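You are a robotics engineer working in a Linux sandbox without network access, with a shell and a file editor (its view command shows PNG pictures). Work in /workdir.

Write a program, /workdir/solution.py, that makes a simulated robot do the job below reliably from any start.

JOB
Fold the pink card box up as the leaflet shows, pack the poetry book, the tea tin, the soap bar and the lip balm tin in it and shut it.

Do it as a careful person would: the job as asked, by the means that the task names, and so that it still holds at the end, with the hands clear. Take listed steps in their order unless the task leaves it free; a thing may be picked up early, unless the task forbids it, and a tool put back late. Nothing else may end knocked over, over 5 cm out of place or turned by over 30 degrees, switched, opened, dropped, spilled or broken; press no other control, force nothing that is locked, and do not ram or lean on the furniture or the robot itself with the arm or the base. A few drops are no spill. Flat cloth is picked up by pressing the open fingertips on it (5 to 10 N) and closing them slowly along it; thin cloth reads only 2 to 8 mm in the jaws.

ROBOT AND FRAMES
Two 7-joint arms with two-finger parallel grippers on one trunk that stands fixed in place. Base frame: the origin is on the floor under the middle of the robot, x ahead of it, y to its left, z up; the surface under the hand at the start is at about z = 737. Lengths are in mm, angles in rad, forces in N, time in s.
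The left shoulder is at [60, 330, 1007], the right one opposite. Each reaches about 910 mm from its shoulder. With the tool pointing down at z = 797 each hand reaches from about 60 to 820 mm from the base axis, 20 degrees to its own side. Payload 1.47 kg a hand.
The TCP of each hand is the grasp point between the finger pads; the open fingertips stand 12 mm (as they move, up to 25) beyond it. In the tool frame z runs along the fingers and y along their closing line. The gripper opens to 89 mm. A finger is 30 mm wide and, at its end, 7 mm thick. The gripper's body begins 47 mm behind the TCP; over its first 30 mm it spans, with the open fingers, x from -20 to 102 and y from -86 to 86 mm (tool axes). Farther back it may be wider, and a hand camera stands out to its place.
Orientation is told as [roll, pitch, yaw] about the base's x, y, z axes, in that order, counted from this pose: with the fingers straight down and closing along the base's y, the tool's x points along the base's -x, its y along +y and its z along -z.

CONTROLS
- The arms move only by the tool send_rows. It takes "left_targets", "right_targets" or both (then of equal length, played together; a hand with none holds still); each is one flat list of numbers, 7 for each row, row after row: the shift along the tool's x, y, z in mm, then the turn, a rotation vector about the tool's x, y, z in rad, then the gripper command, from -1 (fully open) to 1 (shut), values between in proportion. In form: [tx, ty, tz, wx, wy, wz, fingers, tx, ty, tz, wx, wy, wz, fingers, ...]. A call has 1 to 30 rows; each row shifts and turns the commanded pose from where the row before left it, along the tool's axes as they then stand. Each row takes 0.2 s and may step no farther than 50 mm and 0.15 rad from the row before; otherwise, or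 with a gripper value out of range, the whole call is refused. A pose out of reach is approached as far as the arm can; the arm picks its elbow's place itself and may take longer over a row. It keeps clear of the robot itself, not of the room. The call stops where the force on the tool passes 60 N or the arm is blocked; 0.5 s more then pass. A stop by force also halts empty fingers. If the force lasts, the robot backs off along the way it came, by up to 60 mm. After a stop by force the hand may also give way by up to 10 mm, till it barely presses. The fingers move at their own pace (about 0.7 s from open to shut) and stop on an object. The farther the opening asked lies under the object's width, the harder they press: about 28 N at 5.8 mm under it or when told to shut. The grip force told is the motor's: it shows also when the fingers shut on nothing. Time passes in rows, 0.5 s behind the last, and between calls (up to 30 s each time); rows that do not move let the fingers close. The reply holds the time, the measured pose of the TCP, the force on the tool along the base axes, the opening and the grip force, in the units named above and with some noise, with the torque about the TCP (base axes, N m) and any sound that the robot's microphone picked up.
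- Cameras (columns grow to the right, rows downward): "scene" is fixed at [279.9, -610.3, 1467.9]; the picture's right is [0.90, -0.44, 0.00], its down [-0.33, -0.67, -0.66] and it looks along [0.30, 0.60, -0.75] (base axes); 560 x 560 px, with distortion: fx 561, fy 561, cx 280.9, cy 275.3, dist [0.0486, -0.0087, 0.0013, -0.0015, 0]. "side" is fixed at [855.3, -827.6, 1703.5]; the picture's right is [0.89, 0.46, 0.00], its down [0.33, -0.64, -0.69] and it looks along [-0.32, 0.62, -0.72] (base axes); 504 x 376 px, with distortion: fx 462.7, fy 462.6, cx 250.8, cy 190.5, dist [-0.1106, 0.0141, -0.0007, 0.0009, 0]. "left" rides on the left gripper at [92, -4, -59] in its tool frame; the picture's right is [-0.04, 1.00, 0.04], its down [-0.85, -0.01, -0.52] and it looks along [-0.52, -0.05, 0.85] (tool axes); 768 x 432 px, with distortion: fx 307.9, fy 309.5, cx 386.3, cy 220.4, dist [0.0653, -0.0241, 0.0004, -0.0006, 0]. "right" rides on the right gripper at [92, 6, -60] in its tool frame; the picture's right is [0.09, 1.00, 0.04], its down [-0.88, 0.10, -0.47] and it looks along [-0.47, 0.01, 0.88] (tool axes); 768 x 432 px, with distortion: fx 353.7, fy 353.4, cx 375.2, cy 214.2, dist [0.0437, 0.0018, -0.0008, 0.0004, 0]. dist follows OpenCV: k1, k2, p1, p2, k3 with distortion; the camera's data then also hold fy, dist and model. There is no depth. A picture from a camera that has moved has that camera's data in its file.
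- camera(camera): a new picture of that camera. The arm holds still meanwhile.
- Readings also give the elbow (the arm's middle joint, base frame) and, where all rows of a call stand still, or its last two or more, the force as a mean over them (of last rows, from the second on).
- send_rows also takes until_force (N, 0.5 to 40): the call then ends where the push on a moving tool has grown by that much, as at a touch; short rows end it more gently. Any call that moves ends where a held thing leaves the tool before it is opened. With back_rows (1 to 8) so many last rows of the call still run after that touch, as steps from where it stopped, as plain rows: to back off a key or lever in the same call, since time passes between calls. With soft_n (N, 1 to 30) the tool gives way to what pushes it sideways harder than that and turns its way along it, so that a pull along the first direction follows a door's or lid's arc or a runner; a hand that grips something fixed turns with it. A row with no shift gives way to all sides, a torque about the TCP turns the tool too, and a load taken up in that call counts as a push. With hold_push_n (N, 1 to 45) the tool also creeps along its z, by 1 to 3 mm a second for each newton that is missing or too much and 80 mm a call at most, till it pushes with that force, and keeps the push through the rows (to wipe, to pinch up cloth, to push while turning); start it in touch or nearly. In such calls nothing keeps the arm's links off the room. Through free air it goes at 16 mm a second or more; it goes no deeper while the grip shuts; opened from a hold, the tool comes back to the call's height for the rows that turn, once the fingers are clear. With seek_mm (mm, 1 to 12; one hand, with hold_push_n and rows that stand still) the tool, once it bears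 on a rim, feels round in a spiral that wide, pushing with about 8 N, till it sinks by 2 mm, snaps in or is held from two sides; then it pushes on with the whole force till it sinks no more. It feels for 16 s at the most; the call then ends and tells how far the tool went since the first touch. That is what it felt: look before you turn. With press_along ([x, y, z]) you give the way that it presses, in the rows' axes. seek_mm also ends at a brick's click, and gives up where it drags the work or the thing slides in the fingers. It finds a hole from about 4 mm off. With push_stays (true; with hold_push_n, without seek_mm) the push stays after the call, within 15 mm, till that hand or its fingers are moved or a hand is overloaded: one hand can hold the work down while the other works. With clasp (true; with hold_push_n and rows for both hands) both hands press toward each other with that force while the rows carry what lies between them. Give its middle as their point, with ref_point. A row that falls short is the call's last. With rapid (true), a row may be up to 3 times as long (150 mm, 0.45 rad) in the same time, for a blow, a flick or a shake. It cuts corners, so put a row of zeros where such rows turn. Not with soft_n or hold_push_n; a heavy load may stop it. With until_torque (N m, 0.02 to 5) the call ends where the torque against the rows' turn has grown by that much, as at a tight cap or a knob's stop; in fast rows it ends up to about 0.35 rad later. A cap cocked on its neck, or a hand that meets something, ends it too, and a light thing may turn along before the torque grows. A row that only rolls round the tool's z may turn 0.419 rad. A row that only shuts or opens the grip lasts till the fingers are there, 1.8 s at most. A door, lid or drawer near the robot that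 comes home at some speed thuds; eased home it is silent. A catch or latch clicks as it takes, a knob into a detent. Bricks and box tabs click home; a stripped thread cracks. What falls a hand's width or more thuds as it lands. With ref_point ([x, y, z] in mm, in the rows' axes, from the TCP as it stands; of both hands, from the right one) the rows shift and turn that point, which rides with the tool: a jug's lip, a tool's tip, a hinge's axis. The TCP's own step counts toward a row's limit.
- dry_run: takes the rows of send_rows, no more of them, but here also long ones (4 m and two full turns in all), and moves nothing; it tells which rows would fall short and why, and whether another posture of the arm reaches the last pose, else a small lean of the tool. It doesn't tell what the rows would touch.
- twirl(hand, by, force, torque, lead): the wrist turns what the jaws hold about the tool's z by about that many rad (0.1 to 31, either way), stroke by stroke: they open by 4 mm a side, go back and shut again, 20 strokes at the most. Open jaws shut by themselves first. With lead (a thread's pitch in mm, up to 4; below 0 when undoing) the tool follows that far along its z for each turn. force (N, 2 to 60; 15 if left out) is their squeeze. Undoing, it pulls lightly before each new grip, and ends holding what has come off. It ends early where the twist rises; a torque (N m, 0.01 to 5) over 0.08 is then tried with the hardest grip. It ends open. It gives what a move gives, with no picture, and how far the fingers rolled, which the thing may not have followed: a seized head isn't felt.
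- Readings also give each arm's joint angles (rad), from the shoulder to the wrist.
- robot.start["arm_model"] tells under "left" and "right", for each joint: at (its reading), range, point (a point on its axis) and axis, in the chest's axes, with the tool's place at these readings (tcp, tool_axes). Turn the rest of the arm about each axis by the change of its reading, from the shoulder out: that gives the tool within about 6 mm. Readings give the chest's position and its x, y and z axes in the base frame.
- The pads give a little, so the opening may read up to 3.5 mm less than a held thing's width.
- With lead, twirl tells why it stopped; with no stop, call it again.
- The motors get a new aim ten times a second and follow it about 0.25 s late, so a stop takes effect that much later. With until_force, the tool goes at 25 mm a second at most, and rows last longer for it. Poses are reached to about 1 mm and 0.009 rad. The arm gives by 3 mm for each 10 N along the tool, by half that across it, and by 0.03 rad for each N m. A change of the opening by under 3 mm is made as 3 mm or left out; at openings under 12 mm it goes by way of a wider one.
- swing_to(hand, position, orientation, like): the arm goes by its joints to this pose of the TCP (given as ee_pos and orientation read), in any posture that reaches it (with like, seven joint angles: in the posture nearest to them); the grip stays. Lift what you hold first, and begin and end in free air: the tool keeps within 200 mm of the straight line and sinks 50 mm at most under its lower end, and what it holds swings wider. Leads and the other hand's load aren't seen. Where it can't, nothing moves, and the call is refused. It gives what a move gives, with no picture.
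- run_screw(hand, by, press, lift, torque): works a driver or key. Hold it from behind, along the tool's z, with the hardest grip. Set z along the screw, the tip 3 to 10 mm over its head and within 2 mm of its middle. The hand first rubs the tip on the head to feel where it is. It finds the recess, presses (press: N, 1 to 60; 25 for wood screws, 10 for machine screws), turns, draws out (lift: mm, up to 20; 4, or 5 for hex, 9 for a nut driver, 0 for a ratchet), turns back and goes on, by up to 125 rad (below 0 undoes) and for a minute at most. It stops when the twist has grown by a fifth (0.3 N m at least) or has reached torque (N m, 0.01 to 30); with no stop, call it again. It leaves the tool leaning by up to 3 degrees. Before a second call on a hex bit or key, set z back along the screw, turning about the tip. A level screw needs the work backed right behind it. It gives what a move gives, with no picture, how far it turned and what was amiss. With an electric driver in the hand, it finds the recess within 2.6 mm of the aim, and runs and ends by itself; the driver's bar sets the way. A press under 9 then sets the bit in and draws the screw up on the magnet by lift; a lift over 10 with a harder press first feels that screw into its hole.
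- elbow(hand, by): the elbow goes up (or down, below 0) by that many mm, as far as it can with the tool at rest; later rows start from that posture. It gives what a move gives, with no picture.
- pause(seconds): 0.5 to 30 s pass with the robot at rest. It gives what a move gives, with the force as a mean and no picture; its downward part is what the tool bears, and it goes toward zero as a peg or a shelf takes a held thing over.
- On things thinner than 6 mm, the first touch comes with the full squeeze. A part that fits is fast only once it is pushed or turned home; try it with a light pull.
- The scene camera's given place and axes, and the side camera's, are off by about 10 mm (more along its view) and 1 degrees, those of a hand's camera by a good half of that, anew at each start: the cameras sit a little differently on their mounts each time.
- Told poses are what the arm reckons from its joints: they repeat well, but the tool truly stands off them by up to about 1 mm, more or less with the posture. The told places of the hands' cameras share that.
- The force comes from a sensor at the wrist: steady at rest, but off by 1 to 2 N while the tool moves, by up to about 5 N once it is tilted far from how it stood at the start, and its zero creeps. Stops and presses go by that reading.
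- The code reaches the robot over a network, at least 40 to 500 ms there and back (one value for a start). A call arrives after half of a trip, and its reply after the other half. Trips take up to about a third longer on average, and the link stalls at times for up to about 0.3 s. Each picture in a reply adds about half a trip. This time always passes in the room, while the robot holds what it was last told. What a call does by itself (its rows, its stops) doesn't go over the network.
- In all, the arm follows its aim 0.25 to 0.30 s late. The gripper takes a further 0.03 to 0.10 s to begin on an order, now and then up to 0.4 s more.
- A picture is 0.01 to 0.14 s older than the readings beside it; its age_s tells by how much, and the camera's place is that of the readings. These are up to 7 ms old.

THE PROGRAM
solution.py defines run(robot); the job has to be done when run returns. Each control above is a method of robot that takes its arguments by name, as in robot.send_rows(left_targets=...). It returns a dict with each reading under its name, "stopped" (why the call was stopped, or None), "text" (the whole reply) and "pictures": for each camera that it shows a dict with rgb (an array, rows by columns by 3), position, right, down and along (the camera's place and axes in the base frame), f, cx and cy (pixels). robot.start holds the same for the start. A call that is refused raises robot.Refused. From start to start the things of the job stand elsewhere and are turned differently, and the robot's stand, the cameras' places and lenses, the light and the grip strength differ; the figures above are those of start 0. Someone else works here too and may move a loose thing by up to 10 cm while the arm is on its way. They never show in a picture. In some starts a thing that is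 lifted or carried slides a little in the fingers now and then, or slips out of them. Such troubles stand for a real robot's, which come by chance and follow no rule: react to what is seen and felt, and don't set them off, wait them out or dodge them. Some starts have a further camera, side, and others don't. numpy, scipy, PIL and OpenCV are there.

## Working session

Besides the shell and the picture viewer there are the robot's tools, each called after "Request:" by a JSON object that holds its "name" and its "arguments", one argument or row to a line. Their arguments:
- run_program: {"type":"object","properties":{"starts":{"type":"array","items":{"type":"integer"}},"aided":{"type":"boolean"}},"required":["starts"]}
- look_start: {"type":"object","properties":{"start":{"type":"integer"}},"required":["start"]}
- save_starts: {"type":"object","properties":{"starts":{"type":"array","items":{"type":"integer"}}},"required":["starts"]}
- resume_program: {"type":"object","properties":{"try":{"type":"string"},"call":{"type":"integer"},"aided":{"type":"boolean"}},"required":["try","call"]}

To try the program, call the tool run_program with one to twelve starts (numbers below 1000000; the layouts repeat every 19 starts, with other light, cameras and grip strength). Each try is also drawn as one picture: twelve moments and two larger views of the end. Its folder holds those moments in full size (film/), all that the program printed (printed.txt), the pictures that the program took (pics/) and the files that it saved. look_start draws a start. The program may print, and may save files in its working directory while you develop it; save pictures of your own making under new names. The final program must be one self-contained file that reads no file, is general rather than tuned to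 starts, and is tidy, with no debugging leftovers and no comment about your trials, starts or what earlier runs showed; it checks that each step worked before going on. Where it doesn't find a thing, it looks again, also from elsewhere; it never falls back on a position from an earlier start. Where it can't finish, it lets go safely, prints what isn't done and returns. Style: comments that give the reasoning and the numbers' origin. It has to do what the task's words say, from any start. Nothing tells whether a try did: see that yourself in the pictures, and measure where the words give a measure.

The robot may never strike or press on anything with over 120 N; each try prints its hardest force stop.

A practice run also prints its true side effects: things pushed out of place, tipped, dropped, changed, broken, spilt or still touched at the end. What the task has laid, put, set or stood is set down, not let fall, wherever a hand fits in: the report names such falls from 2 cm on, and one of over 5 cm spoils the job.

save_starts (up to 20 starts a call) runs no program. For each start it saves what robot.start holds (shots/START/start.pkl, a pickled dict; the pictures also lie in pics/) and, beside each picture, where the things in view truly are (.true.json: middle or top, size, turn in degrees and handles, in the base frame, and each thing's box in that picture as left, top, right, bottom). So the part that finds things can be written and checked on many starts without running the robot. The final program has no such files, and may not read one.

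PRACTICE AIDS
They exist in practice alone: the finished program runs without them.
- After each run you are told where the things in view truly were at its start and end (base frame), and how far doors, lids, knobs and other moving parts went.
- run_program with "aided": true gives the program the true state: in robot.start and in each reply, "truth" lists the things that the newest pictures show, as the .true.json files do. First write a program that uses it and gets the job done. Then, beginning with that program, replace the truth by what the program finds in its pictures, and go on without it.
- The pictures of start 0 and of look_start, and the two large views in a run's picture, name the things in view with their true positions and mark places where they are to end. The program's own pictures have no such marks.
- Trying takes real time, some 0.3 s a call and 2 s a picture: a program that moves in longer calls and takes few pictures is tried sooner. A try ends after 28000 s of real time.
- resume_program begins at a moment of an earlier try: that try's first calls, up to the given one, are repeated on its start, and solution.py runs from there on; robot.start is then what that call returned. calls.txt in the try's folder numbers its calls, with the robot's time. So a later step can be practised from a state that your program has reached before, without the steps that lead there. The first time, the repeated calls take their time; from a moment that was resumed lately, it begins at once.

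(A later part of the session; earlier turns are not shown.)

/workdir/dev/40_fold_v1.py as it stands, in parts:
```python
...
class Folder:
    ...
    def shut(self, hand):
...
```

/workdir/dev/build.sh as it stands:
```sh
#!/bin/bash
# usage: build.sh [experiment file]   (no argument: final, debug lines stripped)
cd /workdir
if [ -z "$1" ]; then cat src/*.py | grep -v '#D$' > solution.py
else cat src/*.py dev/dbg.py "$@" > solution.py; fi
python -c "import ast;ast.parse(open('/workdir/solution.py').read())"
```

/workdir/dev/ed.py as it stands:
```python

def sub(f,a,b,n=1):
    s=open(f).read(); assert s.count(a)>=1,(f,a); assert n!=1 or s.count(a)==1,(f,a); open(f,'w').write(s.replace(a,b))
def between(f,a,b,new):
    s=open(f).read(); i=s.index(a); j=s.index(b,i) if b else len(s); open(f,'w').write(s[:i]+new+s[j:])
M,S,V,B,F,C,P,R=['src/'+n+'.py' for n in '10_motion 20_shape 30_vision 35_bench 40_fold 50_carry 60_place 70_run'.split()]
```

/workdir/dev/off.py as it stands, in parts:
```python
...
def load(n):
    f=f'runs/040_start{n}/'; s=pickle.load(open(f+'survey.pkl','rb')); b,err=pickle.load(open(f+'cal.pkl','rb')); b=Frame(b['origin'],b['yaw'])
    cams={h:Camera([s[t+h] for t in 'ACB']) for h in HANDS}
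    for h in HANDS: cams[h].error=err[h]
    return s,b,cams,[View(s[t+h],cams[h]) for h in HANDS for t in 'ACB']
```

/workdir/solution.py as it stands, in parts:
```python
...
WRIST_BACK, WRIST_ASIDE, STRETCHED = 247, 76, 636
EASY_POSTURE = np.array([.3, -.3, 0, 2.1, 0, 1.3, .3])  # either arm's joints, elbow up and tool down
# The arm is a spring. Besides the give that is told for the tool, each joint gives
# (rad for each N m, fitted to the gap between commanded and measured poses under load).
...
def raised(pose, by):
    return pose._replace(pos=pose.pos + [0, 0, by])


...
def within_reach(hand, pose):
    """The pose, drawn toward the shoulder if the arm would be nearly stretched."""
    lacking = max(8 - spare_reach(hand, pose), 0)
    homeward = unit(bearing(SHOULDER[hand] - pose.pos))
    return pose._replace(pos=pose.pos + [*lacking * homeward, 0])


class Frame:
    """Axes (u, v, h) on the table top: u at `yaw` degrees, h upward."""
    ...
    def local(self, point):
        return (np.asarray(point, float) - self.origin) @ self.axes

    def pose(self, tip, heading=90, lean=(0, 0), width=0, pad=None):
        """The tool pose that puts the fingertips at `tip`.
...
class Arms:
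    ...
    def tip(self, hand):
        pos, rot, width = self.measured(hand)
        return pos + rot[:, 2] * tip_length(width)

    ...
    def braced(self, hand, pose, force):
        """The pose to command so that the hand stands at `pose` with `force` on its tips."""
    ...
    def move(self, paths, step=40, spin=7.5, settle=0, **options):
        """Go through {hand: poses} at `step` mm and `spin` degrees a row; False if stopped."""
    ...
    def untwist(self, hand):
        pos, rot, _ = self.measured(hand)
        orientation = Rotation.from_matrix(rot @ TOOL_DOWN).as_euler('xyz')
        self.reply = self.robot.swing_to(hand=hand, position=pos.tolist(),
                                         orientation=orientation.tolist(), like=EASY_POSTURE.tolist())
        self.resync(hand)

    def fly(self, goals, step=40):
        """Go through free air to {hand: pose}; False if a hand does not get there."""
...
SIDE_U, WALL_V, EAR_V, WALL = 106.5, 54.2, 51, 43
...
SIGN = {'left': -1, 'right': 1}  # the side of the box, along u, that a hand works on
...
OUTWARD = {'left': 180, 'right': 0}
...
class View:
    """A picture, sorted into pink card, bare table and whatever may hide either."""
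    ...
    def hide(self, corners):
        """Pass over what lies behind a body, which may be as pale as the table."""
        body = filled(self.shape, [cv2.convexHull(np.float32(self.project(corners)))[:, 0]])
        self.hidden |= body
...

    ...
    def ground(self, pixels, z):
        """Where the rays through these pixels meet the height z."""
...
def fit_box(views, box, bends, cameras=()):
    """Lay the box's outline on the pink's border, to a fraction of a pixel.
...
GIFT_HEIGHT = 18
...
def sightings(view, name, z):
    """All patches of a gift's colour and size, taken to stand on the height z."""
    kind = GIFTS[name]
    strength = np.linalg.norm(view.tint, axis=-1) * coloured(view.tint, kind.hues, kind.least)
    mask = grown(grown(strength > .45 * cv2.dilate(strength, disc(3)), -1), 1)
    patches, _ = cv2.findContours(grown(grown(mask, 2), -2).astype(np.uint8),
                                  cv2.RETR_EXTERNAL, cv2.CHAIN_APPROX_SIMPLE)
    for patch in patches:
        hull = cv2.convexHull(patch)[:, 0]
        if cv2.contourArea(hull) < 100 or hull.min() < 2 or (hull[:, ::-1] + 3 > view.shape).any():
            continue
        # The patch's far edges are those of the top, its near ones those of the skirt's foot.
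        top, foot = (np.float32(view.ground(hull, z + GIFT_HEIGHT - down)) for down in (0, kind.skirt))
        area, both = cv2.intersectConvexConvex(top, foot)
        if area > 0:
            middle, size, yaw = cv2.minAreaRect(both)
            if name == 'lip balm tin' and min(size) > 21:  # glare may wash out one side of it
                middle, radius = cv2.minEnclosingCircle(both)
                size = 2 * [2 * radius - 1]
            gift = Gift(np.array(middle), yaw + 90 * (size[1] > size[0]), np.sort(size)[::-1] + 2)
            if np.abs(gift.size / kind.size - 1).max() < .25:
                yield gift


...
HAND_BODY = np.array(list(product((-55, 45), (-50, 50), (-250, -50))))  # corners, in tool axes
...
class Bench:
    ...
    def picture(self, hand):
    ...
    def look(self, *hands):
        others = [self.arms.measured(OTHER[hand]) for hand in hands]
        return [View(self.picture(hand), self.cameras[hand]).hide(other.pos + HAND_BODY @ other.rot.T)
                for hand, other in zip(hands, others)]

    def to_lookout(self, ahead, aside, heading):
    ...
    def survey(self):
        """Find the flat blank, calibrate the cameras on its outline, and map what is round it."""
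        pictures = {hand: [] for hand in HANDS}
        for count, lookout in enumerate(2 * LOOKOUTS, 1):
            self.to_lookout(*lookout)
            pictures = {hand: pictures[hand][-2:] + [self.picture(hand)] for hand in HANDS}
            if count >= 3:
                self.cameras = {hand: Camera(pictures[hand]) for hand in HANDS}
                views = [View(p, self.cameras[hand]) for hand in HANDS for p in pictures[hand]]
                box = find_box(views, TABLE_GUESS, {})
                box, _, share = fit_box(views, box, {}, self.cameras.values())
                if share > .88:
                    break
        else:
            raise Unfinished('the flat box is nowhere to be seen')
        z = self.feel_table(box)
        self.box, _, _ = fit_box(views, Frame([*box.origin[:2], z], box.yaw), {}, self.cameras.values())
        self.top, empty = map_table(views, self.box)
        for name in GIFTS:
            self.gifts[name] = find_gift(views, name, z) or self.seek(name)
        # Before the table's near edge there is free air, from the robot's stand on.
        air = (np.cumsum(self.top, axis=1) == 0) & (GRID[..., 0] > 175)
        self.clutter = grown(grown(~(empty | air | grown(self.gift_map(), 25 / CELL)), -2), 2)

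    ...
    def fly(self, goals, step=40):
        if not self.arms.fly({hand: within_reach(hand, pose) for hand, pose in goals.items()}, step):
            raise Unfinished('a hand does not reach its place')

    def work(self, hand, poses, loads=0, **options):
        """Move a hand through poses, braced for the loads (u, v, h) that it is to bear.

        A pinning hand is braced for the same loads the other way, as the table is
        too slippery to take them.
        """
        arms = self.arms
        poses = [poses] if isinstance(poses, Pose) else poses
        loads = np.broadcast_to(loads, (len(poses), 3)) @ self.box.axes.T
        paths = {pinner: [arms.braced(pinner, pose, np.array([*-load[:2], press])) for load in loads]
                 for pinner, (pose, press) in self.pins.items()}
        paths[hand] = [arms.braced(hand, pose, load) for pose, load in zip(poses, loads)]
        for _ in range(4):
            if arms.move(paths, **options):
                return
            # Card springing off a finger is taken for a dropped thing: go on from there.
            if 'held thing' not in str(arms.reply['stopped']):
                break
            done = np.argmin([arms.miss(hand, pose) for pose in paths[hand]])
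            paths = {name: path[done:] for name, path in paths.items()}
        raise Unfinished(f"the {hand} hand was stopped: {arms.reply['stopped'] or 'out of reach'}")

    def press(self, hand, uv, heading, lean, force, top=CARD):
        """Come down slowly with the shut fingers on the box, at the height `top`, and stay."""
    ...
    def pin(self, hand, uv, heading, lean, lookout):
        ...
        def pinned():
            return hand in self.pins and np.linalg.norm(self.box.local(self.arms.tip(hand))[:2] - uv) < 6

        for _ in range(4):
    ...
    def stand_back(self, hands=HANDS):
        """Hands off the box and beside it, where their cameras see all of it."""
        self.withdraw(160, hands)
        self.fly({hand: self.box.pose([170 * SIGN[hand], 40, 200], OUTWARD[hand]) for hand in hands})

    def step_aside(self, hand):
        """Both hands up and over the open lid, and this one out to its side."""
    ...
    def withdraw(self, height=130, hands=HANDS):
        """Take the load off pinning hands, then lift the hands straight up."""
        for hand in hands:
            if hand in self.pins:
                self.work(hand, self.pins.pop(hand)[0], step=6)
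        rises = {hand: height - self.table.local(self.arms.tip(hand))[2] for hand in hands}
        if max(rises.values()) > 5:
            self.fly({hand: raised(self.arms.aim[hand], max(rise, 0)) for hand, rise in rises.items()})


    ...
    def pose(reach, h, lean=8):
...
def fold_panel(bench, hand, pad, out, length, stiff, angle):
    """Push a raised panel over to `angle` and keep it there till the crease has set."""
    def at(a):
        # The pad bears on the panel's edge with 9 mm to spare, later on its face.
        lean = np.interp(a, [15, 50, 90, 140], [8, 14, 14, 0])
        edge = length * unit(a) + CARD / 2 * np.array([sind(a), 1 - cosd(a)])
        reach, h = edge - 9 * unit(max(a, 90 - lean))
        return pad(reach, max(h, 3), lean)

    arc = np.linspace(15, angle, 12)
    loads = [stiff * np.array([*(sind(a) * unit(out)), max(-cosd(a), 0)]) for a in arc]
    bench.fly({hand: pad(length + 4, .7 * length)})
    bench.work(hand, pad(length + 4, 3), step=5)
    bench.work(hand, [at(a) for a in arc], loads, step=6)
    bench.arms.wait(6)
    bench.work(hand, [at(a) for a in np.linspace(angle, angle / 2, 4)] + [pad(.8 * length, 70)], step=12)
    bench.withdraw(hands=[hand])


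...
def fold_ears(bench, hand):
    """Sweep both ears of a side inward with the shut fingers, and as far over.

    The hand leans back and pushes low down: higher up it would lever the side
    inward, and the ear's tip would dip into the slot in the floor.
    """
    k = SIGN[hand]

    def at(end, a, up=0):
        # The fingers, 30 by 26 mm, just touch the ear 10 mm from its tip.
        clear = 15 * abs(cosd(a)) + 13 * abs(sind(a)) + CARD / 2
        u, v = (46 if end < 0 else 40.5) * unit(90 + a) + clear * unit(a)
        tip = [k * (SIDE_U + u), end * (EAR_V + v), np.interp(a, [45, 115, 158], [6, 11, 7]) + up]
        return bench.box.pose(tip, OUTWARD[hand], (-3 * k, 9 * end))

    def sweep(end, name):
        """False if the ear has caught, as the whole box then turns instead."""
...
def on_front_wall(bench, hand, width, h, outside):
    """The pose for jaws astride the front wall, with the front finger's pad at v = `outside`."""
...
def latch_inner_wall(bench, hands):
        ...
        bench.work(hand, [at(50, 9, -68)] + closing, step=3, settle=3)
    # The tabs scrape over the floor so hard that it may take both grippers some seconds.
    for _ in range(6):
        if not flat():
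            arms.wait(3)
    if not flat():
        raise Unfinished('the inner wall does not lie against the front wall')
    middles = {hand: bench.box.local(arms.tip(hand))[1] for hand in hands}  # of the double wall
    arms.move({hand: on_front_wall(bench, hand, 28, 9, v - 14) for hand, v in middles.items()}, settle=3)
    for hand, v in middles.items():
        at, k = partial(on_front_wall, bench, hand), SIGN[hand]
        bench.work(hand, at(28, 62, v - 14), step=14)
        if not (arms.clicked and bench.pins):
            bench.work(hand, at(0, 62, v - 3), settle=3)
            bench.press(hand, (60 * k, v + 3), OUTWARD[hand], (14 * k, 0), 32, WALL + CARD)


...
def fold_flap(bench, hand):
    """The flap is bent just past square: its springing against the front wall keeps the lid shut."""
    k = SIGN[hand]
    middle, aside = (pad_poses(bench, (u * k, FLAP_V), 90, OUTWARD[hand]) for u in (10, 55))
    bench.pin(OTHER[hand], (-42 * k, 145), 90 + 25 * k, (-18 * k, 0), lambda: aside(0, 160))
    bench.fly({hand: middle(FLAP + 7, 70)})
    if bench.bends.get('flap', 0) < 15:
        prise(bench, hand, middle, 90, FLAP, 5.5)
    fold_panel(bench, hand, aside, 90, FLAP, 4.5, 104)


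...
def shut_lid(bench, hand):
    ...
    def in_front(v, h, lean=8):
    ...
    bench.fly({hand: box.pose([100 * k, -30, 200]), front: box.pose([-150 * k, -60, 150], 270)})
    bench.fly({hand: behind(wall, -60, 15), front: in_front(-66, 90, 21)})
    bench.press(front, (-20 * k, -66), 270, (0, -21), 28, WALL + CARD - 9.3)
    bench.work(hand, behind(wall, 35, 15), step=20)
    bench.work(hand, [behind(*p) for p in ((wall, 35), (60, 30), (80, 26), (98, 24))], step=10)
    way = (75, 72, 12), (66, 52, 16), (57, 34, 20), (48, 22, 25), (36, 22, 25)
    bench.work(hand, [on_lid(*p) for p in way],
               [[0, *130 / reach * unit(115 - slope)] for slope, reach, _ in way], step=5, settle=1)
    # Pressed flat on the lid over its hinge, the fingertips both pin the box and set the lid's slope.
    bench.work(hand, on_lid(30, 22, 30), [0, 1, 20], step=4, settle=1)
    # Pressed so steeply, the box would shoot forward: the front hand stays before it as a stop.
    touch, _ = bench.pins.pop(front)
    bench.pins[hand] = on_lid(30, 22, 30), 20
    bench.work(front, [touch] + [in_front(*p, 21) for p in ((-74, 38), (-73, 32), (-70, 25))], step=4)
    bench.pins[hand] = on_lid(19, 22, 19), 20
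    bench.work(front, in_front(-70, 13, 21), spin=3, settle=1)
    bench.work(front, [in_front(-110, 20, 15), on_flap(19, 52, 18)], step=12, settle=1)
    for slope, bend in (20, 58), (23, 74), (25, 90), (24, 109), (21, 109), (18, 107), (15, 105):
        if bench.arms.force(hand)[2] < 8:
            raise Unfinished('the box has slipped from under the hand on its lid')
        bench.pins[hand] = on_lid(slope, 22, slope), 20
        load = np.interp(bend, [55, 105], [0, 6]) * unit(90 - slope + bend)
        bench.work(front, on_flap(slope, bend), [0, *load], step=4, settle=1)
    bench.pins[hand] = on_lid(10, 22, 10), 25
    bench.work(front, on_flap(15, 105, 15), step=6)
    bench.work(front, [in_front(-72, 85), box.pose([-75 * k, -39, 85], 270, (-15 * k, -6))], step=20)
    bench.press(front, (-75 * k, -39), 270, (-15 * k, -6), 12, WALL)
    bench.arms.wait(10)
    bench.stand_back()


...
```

```bash
cd /workdir && cat > /tmp/p.py <<'EOF'
exec(open('/workdir/dev/ed.py').read())
sub(M, """EASY_POSTURE = np.array([.3, -.3, 0, 2.1, 0, 1.3, .3])  # either arm's joints, elbow up and tool down
""", """EASY_POSTURE = np.array([.3, -.3, 0, 2.1, 0, 1.3, .3])  # joint angles: elbow up and tool down
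""")
sub(M, """        self.reply = self.robot.swing_to(hand=hand, position=pos.tolist(),
                                         orientation=orientation.tolist(), like=EASY_POSTURE.tolist())
""", """        self.reply = self.robot.swing_to(hand=hand, like=EASY_POSTURE.tolist(),
                                         position=pos.tolist(), orientation=orientation.tolist())
""")
sub(V, """        top, foot = (np.float32(view.ground(hull, z + GIFT_HEIGHT - down)) for down in (0, kind.skirt))
""", """        top, foot = (np.float32(view.ground(hull, z + GIFT_HEIGHT - down))
                     for down in (0, kind.skirt))
""")
sub(B, """        return [View(self.picture(hand), self.cameras[hand]).hide(other.pos + HAND_BODY @ other.rot.T)
                for hand, other in zip(hands, others)]
""", """        bodies = [other.pos + HAND_BODY @ other.rot.T for other in others]
        return [View(self.picture(hand), self.cameras[hand]).hide(body)
                for hand, body in zip(hands, bodies)]
""")
sub(B, """        self.box, _, _ = fit_box(views, Frame([*box.origin[:2], z], box.yaw), {}, self.cameras.values())
""", """        box = Frame([*box.origin[:2], z], box.yaw)
        self.box, _, _ = fit_box(views, box, {}, self.cameras.values())
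""")
sub(B, """        if not self.arms.fly({hand: within_reach(hand, pose) for hand, pose in goals.items()}, step):
""", """        goals = {hand: within_reach(hand, pose) for hand, pose in goals.items()}
        if not self.arms.fly(goals, step):
""")
sub(B, """        paths = {pinner: [arms.braced(pinner, pose, np.array([*-load[:2], press])) for load in loads]
""", """        paths = {pinner: [arms.braced(pinner, pose, np.append(-load[:2], press)) for load in loads]
""")
sub(B, """            return hand in self.pins and np.linalg.norm(self.box.local(self.arms.tip(hand))[:2] - uv) < 6
""", """            off = self.box.local(self.arms.tip(hand))[:2] - uv
            return hand in self.pins and np.linalg.norm(off) < 6
""")
sub(B, """        self.fly({hand: self.box.pose([170 * SIGN[hand], 40, 200], OUTWARD[hand]) for hand in hands})
""", """        self.fly({hand: self.box.pose([170 * SIGN[hand], 40, 200], OUTWARD[hand])
                  for hand in hands})
""")
sub(B, """            self.fly({hand: raised(self.arms.aim[hand], max(rise, 0)) for hand, rise in rises.items()})
""", """            self.fly({hand: raised(self.arms.aim[hand], max(rises[hand], 0)) for hand in hands})
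""")
sub(F, """    bench.work(hand, [at(a) for a in np.linspace(angle, angle / 2, 4)] + [pad(.8 * length, 70)], step=12)
""", """    back = [at(a) for a in np.linspace(angle, angle / 2, 4)]
    bench.work(hand, back + [pad(.8 * length, 70)], step=12)
""")
sub(F, """    k = SIGN[hand]
    return bench.box.pose([60 * k, outside + max(width, 10) / 2, h], OUTWARD[hand], (14 * k, 0), width)
""", """    k, middle = SIGN[hand], outside + max(width, 10) / 2
    return bench.box.pose([60 * k, middle, h], OUTWARD[hand], (14 * k, 0), width)
""")
sub(F, """    arms.move({hand: on_front_wall(bench, hand, 28, 9, v - 14) for hand, v in middles.items()}, settle=3)
""", """    arms.move({hand: on_front_wall(bench, hand, 28, 9, v - 14) for hand, v in middles.items()},
              settle=3)
""")
sub(F, '''"""The flap is bent just past square: its springing against the front wall keeps the lid shut."""''',
 '''"""Bend the flap just past square: its springing against the front wall keeps the lid shut."""''')
sub(F, "    # Pressed flat on the lid over its hinge, the fingertips both pin the box and set the lid's slope.\n",
 "    # Pressed flat on the lid near its hinge, the fingertips pin the box and set the lid's slope.\n")
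sub(F, """    bench.work(front, [touch] + [in_front(*p, 21) for p in ((-74, 38), (-73, 32), (-70, 25))], step=4)
""", """    down = [in_front(*p, 21) for p in ((-74, 38), (-73, 32), (-70, 25))]
    bench.work(front, [touch] + down, step=4)
""")
sub(F, """    bench.work(front, [in_front(-72, 85), box.pose([-75 * k, -39, 85], 270, (-15 * k, -6))], step=20)
    bench.press(front, (-75 * k, -39), 270, (-15 * k, -6), 12, WALL)
""", """    over_flap, lean = (-75 * k, -39), (-15 * k, -6)
    bench.work(front, [in_front(-72, 85), box.pose([*over_flap, 85], 270, lean)], step=20)
    bench.press(front, over_flap, 270, lean, 12, WALL)
""")
EOF
python /tmp/p.py; dev/build.sh; grep -c dbg solution.py; awk 'length>100 {print FNR": "length": "$0}' solution.py
```

```text
0
```

Request:
{"name": "run_program", "arguments": {
  "starts": [2000,2001,2002,2003,2004,2005,2006,2007,2008,2009]
}}

```text
start 2000: the program ran to its end; ended at 934 s after 439 calls; force stops 0; side effects: none; picture: runs/065_start2000/film.png
truly, at the start (base frame, mm): pink card box middle [409.0, 73.0, 742.0], turned -75.0 degrees; poetry book middle [432.0, -162.0, 748.0], turned 66.0 degrees; pink card box inside top [411.0, 73.0, 743.0], turned -75.0 degrees; tea tin middle [550.0, 352.0, 749.0], turned -125.0 degrees; soap bar middle [542.0, -181.0, 749.0], turned -103.0 degrees; lip balm tin middle [395.0, 289.0, 749.0], turned 175.0 degrees; pink card box left back ear middle [449.0, 215.0, 742.0], turned to 0.0 degrees (shut 90.0, open 0.0); pink card box left lid wing middle [523.0, 224.0, 742.0], turned to 0.0 degrees (shut 90.0, open 0.0); pink card box left side middle [377.0, 197.0, 742.0], turned to 0.0 degrees (shut 90.0, open 0.0); pink card box right side middle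 [442.0, -51.0, 742.0], turned to 0.0 degrees (shut 90.0, open 0.0); pink card box right front ear middle [366.0, -71.0, 742.0], turned to -0.0 degrees (shut 90.0, open 0.0); pink card box right back ear middle [514.0, -32.0, 742.0], turned to 0.0 degrees (shut 90.0, open 0.0); pink card box left front ear middle [301.0, 177.0, 742.0], turned to -0.0 degrees (shut 90.0, open 0.0); small bulb middle [484.0, -325.0, 765.0], turned -135.0 degrees; pink card box right lid wing middle [583.0, -3.0, 742.0], turned to 0.0 degrees (shut 90.0, open 0.0); pink card box lid middle [551.0, 110.0, 742.0], turned to -0.0 degrees (shut 90.0, open 0.0)
truly, at the end (base frame, mm): pink card box middle [406.0, 50.0, 742.0], turned -84.0 degrees; poetry book middle [413.0, 30.0, 751.0], turned 96.0 degrees; pink card box inside top [408.0, 50.0, 743.0], turned -84.0 degrees; tea tin middle [412.0, 73.0, 752.0], turned 97.0 degrees; soap bar middle [402.0, 117.0, 752.0], turned 96.0 degrees; lip balm tin middle [417.0, -12.0, 752.0], turned 103.0 degrees; pink card box right lid wing middle [421.0, -51.0, 770.0], turned to 91.9 degrees (shut 90.0, open 0.0); pink card box left lid wing middle [398.0, 151.0, 770.0], turned to 91.4 degrees (shut 90.0, open 0.0); pink card box right side middle [418.0, -57.0, 763.0], turned to 89.0 degrees (shut 90.0, open 0.0); pink card box left side middle [394.0, 155.0, 763.0], turned to 90.5 degrees (shut 90.0, open 0.0); pink card box right back ear middle [466.0, -27.0, 764.0], turned to 89.5 degrees (shut 90.0, open 0.0); pink card box left back ear middle [448.0, 137.0, 763.0], turned to 89.5 degrees (shut 90.0, open 0.0); pink card box right front ear middle [365.0, -35.0, 764.0], turned to 89.5 degrees (shut 90.0, open 0.0); pink card box left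 front ear middle [347.0, 123.0, 763.0], turned to 89.6 degrees (shut 90.0, open 0.0); pink card box lid middle [412.0, 50.0, 785.0], turned to 90.9 degrees (shut 90.0, open 0.0); pink card box wall top middle [355.0, 44.0, 785.0], turned to 87.2 degrees (shut 90.0, open 0.0)
truly, parts that move: pink card box left back ear turns from 90 (shut) to 0 (open) degrees: 0 at the start, -54.7 to 153.2 on the way, 89.5 at the end; pink card box left lid wing turns from 90 (shut) to 0 (open) degrees: 0 at the start, 0 to 155.4 on the way, 91.4 at the end; pink card box left side turns from 90 (shut) to 0 (open) degrees: 0 at the start, 0 to 153.3 on the way, 90.5 at the end; pink card box right side turns from 90 (shut) to 0 (open) degrees: 0 at the start, 0 to 153.1 on the way, 89 at the end; pink card box right front ear turns from 90 (shut) to 0 (open) degrees: -0 at the start, -53.9 to 153.5 on the way, 89.5 at the end; pink card box right back ear turns from 90 (shut) to 0 (open) degrees: 0 at the start, -53.9 to 152.8 on the way, 89.5 at the end; pink card box left front ear turns from 90 (shut) to 0 (open) degrees: -0 at the start, -54.7 to 154.2 on the way, 89.6 at the end; pink card box right lid wing turns from 90 (shut) to 0 (open) degrees: 0 at the start, 0 to 156.2 on the way, 91.9 at the end
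The box is folded, packed and shut.

start 2001: the program ran to its end; ended at 363 s after 167 calls; force stops 0; side effects: none; picture: runs/065_start2001/film.png
truly, at the start (base frame, mm): pink card box middle [529.0, -1.0, 733.0], turned 101.0 degrees; poetry book middle [481.0, -230.0, 740.0], turned -77.0 degrees; pink card box inside top [527.0, -1.0, 734.0], turned 101.0 degrees; tea tin middle [648.0, 235.0, 741.0], turned -51.0 degrees; soap bar middle [513.0, 287.0, 741.0], turned -55.0 degrees; lip balm tin middle [572.0, -203.0, 740.0], turned -77.0 degrees; pink card box right front ear middle [581.0, 140.0, 733.0], turned to -0.0 degrees (shut 90.0, open 0.0); pink card box right side middle [505.0, 125.0, 733.0], turned to 0.0 degrees (shut 90.0, open 0.0); pink card box right back ear middle [431.0, 111.0, 733.0], turned to 0.0 degrees (shut 90.0, open 0.0); pink card box left lid wing middle [405.0, -144.0, 733.0], turned to 0.0 degrees (shut 90.0, open 0.0); pink card box left back ear middle [479.0, -141.0, 733.0], turned to 0.0 degrees (shut 90.0, open 0.0); pink card box wall top middle [628.0, 18.0, 733.0], turned to -0.0 degrees (shut 90.0, open 0.0); pink card box front wall middle [603.0, 14.0, 733.0], turned to -0.0 degrees (shut 90.0, open 0.0); pink card box inner wall middle [652.0, 23.0, 733.0], turned to -0.0 degrees (shut 90.0, open 0.0); pink card box left side middle [553.0, -127.0, 733.0], turned to 0.0 degrees (shut 90.0, open 0.0); pink card box right lid wing middle [361.0, 86.0, 733.0], turned to 0.0 degrees (shut 90.0, open 0.0)
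truly, at the end (base frame, mm): pink card box middle [388.0, 41.0, 733.0], turned -119.0 degrees; poetry book middle [481.0, -230.0, 740.0], turned -77.0 degrees; pink card box inside top [390.0, 40.0, 734.0], turned -119.0 degrees; tea tin middle [648.0, 235.0, 741.0], turned -51.0 degrees; soap bar middle [513.0, 287.0, 741.0], turned -55.0 degrees; lip balm tin middle [572.0, -203.0, 740.0], turned -77.0 degrees; pink card box left back ear middle [516.0, 116.0, 733.0], turned to 0.0 degrees (shut 90.0, open 0.0); pink card box left side middle [451.0, 153.0, 733.0], turned to -0.0 degrees (shut 90.0, open 0.0); pink card box lid flap middle [573.0, -63.0, 733.0], turned to 0.1 degrees (shut 90.0, open 0.0); pink card box right lid wing middle [460.0, -134.0, 733.0], turned to 0.0 degrees (shut 90.0, open 0.0); pink card box lid middle [516.0, -30.0, 733.0], turned to -0.0 degrees (shut 90.0, open 0.0); pink card box left lid wing middle [575.0, 71.0, 733.0], turned to 0.0 degrees (shut 90.0, open 0.0); pink card box left front ear middle [383.0, 191.0, 733.0], turned to -0.0 degrees (shut 90.0, open 0.0); pink card box back wall middle [454.0, 4.0, 733.0], turned to 0.0 degrees (shut 90.0, open 0.0); pink card box right back ear middle [391.0, -107.0, 733.0], turned to 0.0 degrees (shut 90.0, open 0.0); pink card box right side middle [326.0, -70.0, 733.0], turned to 0.0 degrees (shut 90.0, open 0.0)
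truly, parts that move: pink card box right front ear turns from 90 (shut) to 0 (open) degrees: -0 at the start, -0 to -0 on the way, 0 at the end; pink card box right side turns from 90 (shut) to 0 (open) degrees: 0 at the start, 0 to 0 on the way, 0 at the end; pink card box right back ear turns from 90 (shut) to 0 (open) degrees: 0 at the start, 0 to 0 on the way, 0 at the end; pink card box left lid wing turns from 90 (shut) to 0 (open) degrees: 0 at the start, 0 to 0 on the way, 0 at the end; pink card box left back ear turns from 90 (shut) to 0 (open) degrees: 0 at the start, 0 to 0 on the way, 0 at the end; pink card box wall top turns from 90 (shut) to 0 (open) degrees: -0 at the start, -0 to -0 on the way, 0 at the end; pink card box front wall turns from 90 (shut) to 0 (open) degrees: -0 at the start, -0 to -0 on the way, -0 at the end; pink card box inner wall turns from 90 (shut) to 0 (open) degrees: -0 at the start, -0 to -0 on the way, 0 at the end
Gave up, as the blank does not slide to where it can be folded. Not done: fold the right side up, fold the left side up, fold the left ears in, fold the right ears in, fold the front wall up, roll the inner wall in, fold the back wall up, fold the left wing, fold the right wing, fold the flap, set the box on its floor, pack the soap bar, pack the tea tin, pack the poetry book, pack the lip balm tin, shut the lid

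start 2002: the program ran to its end; ended at 1006 s after 446 calls; force stops 0; side effects: none; picture: runs/065_start2002/film.png
truly, at the start (base frame, mm): pink card box middle [507.0, -36.0, 742.0], turned 161.0 degrees; poetry book middle [445.0, -321.0, 749.0], turned 70.0 degrees; pink card box inside top [506.0, -38.0, 743.0], turned 161.0 degrees; tea tin middle [482.0, 175.0, 750.0], turned -41.0 degrees; soap bar middle [388.0, 292.0, 748.0], turned 3.0 degrees; lip balm tin middle [302.0, -151.0, 749.0], turned -167.0 degrees; pink card box left lid wing middle [569.0, -215.0, 742.0], turned to 0.0 degrees (shut 90.0, open 0.0); small bulb middle [510.0, -498.0, 767.0], turned -101.0 degrees; pink card box lid flap middle [438.0, -237.0, 742.0], turned to 0.0 degrees (shut 90.0, open 0.0); pink card box right front ear middle [411.0, 79.0, 742.0], turned to -0.0 degrees (shut 90.0, open 0.0); battery middle [557.0, -507.0, 759.0], turned -101.0 degrees; lamp stem middle [643.0, -524.0, 804.0], turned -101.0 degrees; pink card box left back ear middle [603.0, -149.0, 742.0], turned to 0.0 degrees (shut 90.0, open 0.0); battery middle [596.0, -515.0, 759.0], turned -101.0 degrees; pink card box lid middle [459.0, -175.0, 742.0], turned to -0.0 degrees (shut 90.0, open 0.0); parts board middle [577.0, -511.0, 750.0], turned -101.0 degrees
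truly, at the end (base frame, mm): pink card box middle [407.0, -51.0, 742.0], turned -94.0 degrees; poetry book middle [412.0, -72.0, 752.0], turned 87.0 degrees; pink card box inside top [409.0, -51.0, 743.0], turned -94.0 degrees; tea tin middle [416.0, -28.0, 753.0], turned -94.0 degrees; soap bar middle [416.0, 17.0, 751.0], turned -93.0 degrees; lip balm tin middle [406.0, -120.0, 752.0], turned -93.0 degrees; pink card box left lid wing middle [418.0, 50.0, 769.0], turned to 91.8 degrees (shut 90.0, open 0.0); pink card box right lid wing middle [405.0, -152.0, 769.0], turned to 93.3 degrees (shut 90.0, open 0.0); pink card box left side middle [414.0, 56.0, 763.0], turned to 89.5 degrees (shut 90.0, open 0.0); pink card box right side middle [400.0, -157.0, 763.0], turned to 90.3 degrees (shut 90.0, open 0.0); pink card box left back ear middle [463.0, 28.0, 763.0], turned to 89.3 degrees (shut 90.0, open 0.0); pink card box right back ear middle [453.0, -136.0, 763.0], turned to 89.4 degrees (shut 90.0, open 0.0); pink card box left front ear middle [362.0, 32.0, 763.0], turned to 89.5 degrees (shut 90.0, open 0.0); pink card box right front ear middle [351.0, -127.0, 763.0], turned to 89.6 degrees (shut 90.0, open 0.0); pink card box lid middle [414.0, -51.0, 785.0], turned to 92.8 degrees (shut 90.0, open 0.0); pink card box back wall middle [462.0, -54.0, 763.0], turned to 87.0 degrees (shut 90.0, open 0.0)
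truly, parts that move: pink card box left lid wing turns from 90 (shut) to 0 (open) degrees: 0 at the start, 0 to 155.8 on the way, 91.8 at the end; pink card box lid flap turns from 90 (shut) to 0 (open) degrees: 0 at the start, 0 to 114.9 on the way, 86.6 at the end; pink card box right front ear turns from 90 (shut) to 0 (open) degrees: -0 at the start, -56.5 to 154.1 on the way, 89.6 at the end; pink card box left back ear turns from 90 (shut) to 0 (open) degrees: 0 at the start, -41.3 to 151.9 on the way, 89.3 at the end; pink card box lid turns from 90 (shut) to 0 (open) degrees: -0 at the start, -0 to 92.8 on the way, 92.8 at the end; pink card box right lid wing turns from 90 (shut) to 0 (open) degrees: 0 at the start, 0 to 158.5 on the way, 93.3 at the end; pink card box right back ear turns from 90 (shut) to 0 (open) degrees: 0 at the start, -56.5 to 150.7 on the way, 89.4 at the end; pink card box right side turns from 90 (shut) to 0 (open) degrees: 0 at the start, 0 to 153.8 on the way, 90.3 at the end
The box is folded, packed and shut.

start 2003: the program ran to its end; ended at 1039 s after 460 calls; force stops 0; side effects: none; picture: runs/065_start2003/film.png
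truly, at the start (base frame, mm): pink card box middle [544.0, -5.0, 741.0], turned -43.0 degrees; poetry book middle [354.0, 166.0, 749.0], turned -162.0 degrees; pink card box inside top [545.0, -3.0, 743.0], turned -43.0 degrees; tea tin middle [757.0, -145.0, 749.0], turned -76.0 degrees; soap bar middle [622.0, -219.0, 748.0], turned -66.0 degrees; lip balm tin middle [450.0, 206.0, 749.0], turned -107.0 degrees; pink card box left lid wing middle [558.0, 184.0, 741.0], turned to 0.0 degrees (shut 90.0, open 0.0); pink card box left back ear middle [501.0, 137.0, 741.0], turned to 0.0 degrees (shut 90.0, open 0.0); pink card box lid middle [643.0, 103.0, 741.0], turned to -0.0 degrees (shut 90.0, open 0.0); pink card box lid flap middle [688.0, 152.0, 741.0], turned to 0.0 degrees (shut 90.0, open 0.0); pink card box left side middle [450.0, 82.0, 741.0], turned to 0.0 degrees (shut 90.0, open 0.0); pink card box inner wall middle [460.0, -97.0, 741.0], turned to -0.0 degrees (shut 90.0, open 0.0); pink card box back wall middle [596.0, 51.0, 741.0], turned to -0.0 degrees (shut 90.0, open 0.0); pink card box wall top middle [476.0, -79.0, 741.0], turned to -0.0 degrees (shut 90.0, open 0.0); leaflet middle [816.0, 234.0, 872.0], turned -42.0 degrees; pink card box right front ear middle [586.0, -148.0, 741.0], turned to -0.0 degrees (shut 90.0, open 0.0)
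truly, at the end (base frame, mm): pink card box middle [415.0, 45.0, 741.0], turned -86.0 degrees; poetry book middle [421.0, 26.0, 752.0], turned 94.0 degrees; pink card box inside top [417.0, 45.0, 743.0], turned -86.0 degrees; tea tin middle [420.0, 71.0, 752.0], turned 94.0 degrees; soap bar middle [413.0, 113.0, 751.0], turned 94.0 degrees; lip balm tin middle [423.0, -22.0, 752.0], turned 172.0 degrees; pink card box right lid wing middle [427.0, -56.0, 769.0], turned to 90.8 degrees (shut 90.0, open 0.0); pink card box left lid wing middle [414.0, 147.0, 769.0], turned to 91.8 degrees (shut 90.0, open 0.0); pink card box right side middle [422.0, -61.0, 763.0], turned to 89.6 degrees (shut 90.0, open 0.0); pink card box left side middle [409.0, 151.0, 763.0], turned to 90.4 degrees (shut 90.0, open 0.0); pink card box right back ear middle [472.0, -33.0, 763.0], turned to 89.3 degrees (shut 90.0, open 0.0); pink card box left back ear middle [461.0, 130.0, 762.0], turned to 89.4 degrees (shut 90.0, open 0.0); pink card box right front ear middle [370.0, -37.0, 763.0], turned to 89.5 degrees (shut 90.0, open 0.0); pink card box left front ear middle [360.0, 121.0, 762.0], turned to 89.6 degrees (shut 90.0, open 0.0); pink card box lid middle [423.0, 46.0, 784.0], turned to 93.1 degrees (shut 90.0, open 0.0); pink card box wall top middle [365.0, 42.0, 784.0], turned to 93.6 degrees (shut 90.0, open 0.0)
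truly, parts that move: pink card box left lid wing turns from 90 (shut) to 0 (open) degrees: 0 at the start, 0 to 155.9 on the way, 91.8 at the end; pink card box left back ear turns from 90 (shut) to 0 (open) degrees: 0 at the start, -54 to 153.7 on the way, 89.4 at the end; pink card box lid turns from 90 (shut) to 0 (open) degrees: -0 at the start, -0.1 to 93.1 on the way, 93.1 at the end; pink card box lid flap turns from 90 (shut) to 0 (open) degrees: 0 at the start, 0 to 110.4 on the way, 86.3 at the end; pink card box left side turns from 90 (shut) to 0 (open) degrees: 0 at the start, 0 to 153.1 on the way, 90.4 at the end; pink card box inner wall turns from 90 (shut) to 0 (open) degrees: -0 at the start, -0.5 to 108.8 on the way, 85.4 at the end; pink card box back wall turns from 90 (shut) to 0 (open) degrees: -0 at the start, -0 to 90.6 on the way, 87 at the end; pink card box wall top turns from 90 (shut) to 0 (open) degrees: -0 at the start, -0 to 99.2 on the way, 93.6 at the end
The box is folded, packed and shut.

start 2004: the program ran to its end; ended at 893 s after 424 calls; force stops 0; side effects: none; picture: runs/065_start2004/film.png
truly, at the start (base frame, mm): pink card box middle [478.0, 36.0, 751.0], turned -98.0 degrees; poetry book middle [620.0, -207.0, 757.0], turned -53.0 degrees; pink card box inside top [479.0, 36.0, 752.0], turned -98.0 degrees; tea tin middle [326.0, 286.0, 759.0], turned -152.0 degrees; soap bar middle [502.0, 250.0, 758.0], turned -95.0 degrees; lip balm tin middle [502.0, -308.0, 759.0], turned -51.0 degrees; pink card box left front ear middle [418.0, 173.0, 751.0], turned to -0.0 degrees (shut 90.0, open 0.0); pink card box left side middle [495.0, 163.0, 751.0], turned to 0.0 degrees (shut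 90.0, open 0.0); pink card box right side middle [461.0, -91.0, 751.0], turned to 0.0 degrees (shut 90.0, open 0.0); pink card box right front ear middle [383.0, -81.0, 751.0], turned to -0.0 degrees (shut 90.0, open 0.0); pink card box right back ear middle [535.0, -101.0, 751.0], turned to 0.0 degrees (shut 90.0, open 0.0); pink card box front wall middle [403.0, 46.0, 751.0], turned to -0.0 degrees (shut 90.0, open 0.0); pink card box wall top middle [378.0, 49.0, 751.0], turned to -0.0 degrees (shut 90.0, open 0.0); pink card box left back ear middle [569.0, 152.0, 751.0], turned to 0.0 degrees (shut 90.0, open 0.0); pink card box inner wall middle [354.0, 53.0, 751.0], turned to -0.0 degrees (shut 90.0, open 0.0); pink card box right lid wing middle [609.0, -100.0, 751.0], turned to 0.0 degrees (shut 90.0, open 0.0)
truly, at the end (base frame, mm): pink card box middle [395.0, 32.0, 751.0], turned -90.0 degrees; poetry book middle [399.0, 11.0, 760.0], turned 90.0 degrees; pink card box inside top [396.0, 32.0, 752.0], turned -90.0 degrees; tea tin middle [399.0, 54.0, 762.0], turned 91.0 degrees; soap bar middle [398.0, 99.0, 761.0], turned 90.0 degrees; lip balm tin middle [397.0, -32.0, 762.0], turned 41.0 degrees; pink card box left lid wing middle [399.0, 134.0, 779.0], turned to 92.3 degrees (shut 90.0, open 0.0); pink card box right lid wing middle [400.0, -69.0, 779.0], turned to 93.5 degrees (shut 90.0, open 0.0); pink card box left side middle [394.0, 139.0, 773.0], turned to 90.5 degrees (shut 90.0, open 0.0); pink card box right side middle [395.0, -74.0, 773.0], turned to 90.6 degrees (shut 90.0, open 0.0); pink card box left back ear middle [445.0, 115.0, 772.0], turned to 89.4 degrees (shut 90.0, open 0.0); pink card box right back ear middle [446.0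, -49.0, 772.0], turned to 89.4 degrees (shut 90.0, open 0.0); pink card box right front ear middle [344.0, -47.0, 772.0], turned to 89.6 degrees (shut 90.0, open 0.0); pink card box left front ear middle [343.0, 111.0, 772.0], turned to 89.6 degrees (shut 90.0, open 0.0); pink card box lid middle [402.0, 32.0, 794.0], turned to 93.1 degrees (shut 90.0, open 0.0); pink card box back wall middle [450.0, 33.0, 773.0], turned to 87.0 degrees (shut 90.0, open 0.0)
truly, parts that move: pink card box left front ear turns from 90 (shut) to 0 (open) degrees: -0 at the start, -54.4 to 155.1 on the way, 89.6 at the end; pink card box left side turns from 90 (shut) to 0 (open) degrees: 0 at the start, 0 to 153.3 on the way, 90.5 at the end; pink card box right side turns from 90 (shut) to 0 (open) degrees: 0 at the start, 0 to 151.4 on the way, 90.6 at the end; pink card box right front ear turns from 90 (shut) to 0 (open) degrees: -0 at the start, -47.7 to 152.9 on the way, 89.6 at the end; pink card box right back ear turns from 90 (shut) to 0 (open) degrees: 0 at the start, -47.7 to 151.9 on the way, 89.4 at the end; pink card box front wall turns from 90 (shut) to 0 (open) degrees: -0 at the start, -0 to 90.7 on the way, 89.4 at the end; pink card box wall top turns from 90 (shut) to 0 (open) degrees: -0 at the start, -0 to 98.8 on the way, 94.9 at the end; pink card box left back ear turns from 90 (shut) to 0 (open) degrees: 0 at the start, -54.4 to 153.4 on the way, 89.4 at the end
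The box is folded, packed and shut.

start 2005: the program ran to its end; ended at 1106 s after 443 calls; force stops 0; side effects: none; picture: runs/065_start2005/film.png
truly, at the start (base frame, mm): pink card box middle [476.0, 27.0, 748.0], turned -80.0 degrees; poetry book middle [620.0, -189.0, 755.0], turned -19.0 degrees; pink card box inside top [477.0, 27.0, 749.0], turned -80.0 degrees; tea tin middle [485.0, -224.0, 755.0], turned -85.0 degrees; soap bar middle [416.0, 203.0, 755.0], turned -104.0 degrees; lip balm tin middle [603.0, 267.0, 755.0], turned -87.0 degrees; small bulb middle [564.0, -451.0, 771.0], turned -108.0 degrees; battery middle [607.0, -464.0, 764.0], turned -108.0 degrees; pink card box left side middle [453.0, 153.0, 748.0], turned to 0.0 degrees (shut 90.0, open 0.0); pink card box left front ear middle [377.0, 139.0, 748.0], turned to -0.0 degrees (shut 90.0, open 0.0); battery middle [643.0, -476.0, 764.0], turned -108.0 degrees; lamp stem middle [685.0, -489.0, 806.0], turned -108.0 degrees; parts board middle [625.0, -470.0, 755.0], turned -108.0 degrees; pink card box left back ear middle [527.0, 166.0, 748.0], turned to 0.0 degrees (shut 90.0, open 0.0); battery cover middle [425.0, -412.0, 756.0], turned -127.0 degrees; pink card box right back ear middle [572.0, -86.0, 748.0], turned to 0.0 degrees (shut 90.0, open 0.0)
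truly, at the end (base frame, mm): pink card box middle [385.0, -11.0, 748.0], turned -90.0 degrees; poetry book middle [390.0, -34.0, 758.0], turned 90.0 degrees; pink card box inside top [387.0, -11.0, 749.0], turned -90.0 degrees; tea tin middle [391.0, 12.0, 758.0], turned 90.0 degrees; soap bar middle [389.0, 55.0, 758.0], turned 90.0 degrees; lip balm tin middle [389.0, -79.0, 758.0], turned -169.0 degrees; pink card box left lid wing middle [389.0, 90.0, 775.0], turned to 93.0 degrees (shut 90.0, open 0.0); pink card box right lid wing middle [390.0, -112.0, 775.0], turned to 92.8 degrees (shut 90.0, open 0.0); pink card box left side middle [385.0, 95.0, 769.0], turned to 90.6 degrees (shut 90.0, open 0.0); pink card box right side middle [385.0, -117.0, 769.0], turned to 90.3 degrees (shut 90.0, open 0.0); pink card box right back ear middle [436.0, -93.0, 769.0], turned to 89.4 degrees (shut 90.0, open 0.0); pink card box left back ear middle [436.0, 71.0, 769.0], turned to 89.4 degrees (shut 90.0, open 0.0); pink card box left front ear middle [334.0, 68.0, 769.0], turned to 89.6 degrees (shut 90.0, open 0.0); pink card box right front ear middle [334.0, -90.0, 769.0], turned to 89.6 degrees (shut 90.0, open 0.0); pink card box lid middle [392.0, -11.0, 791.0], turned to 92.8 degrees (shut 90.0, open 0.0); pink card box back wall middle [440.0, -11.0, 769.0], turned to 87.0 degrees (shut 90.0, open 0.0)
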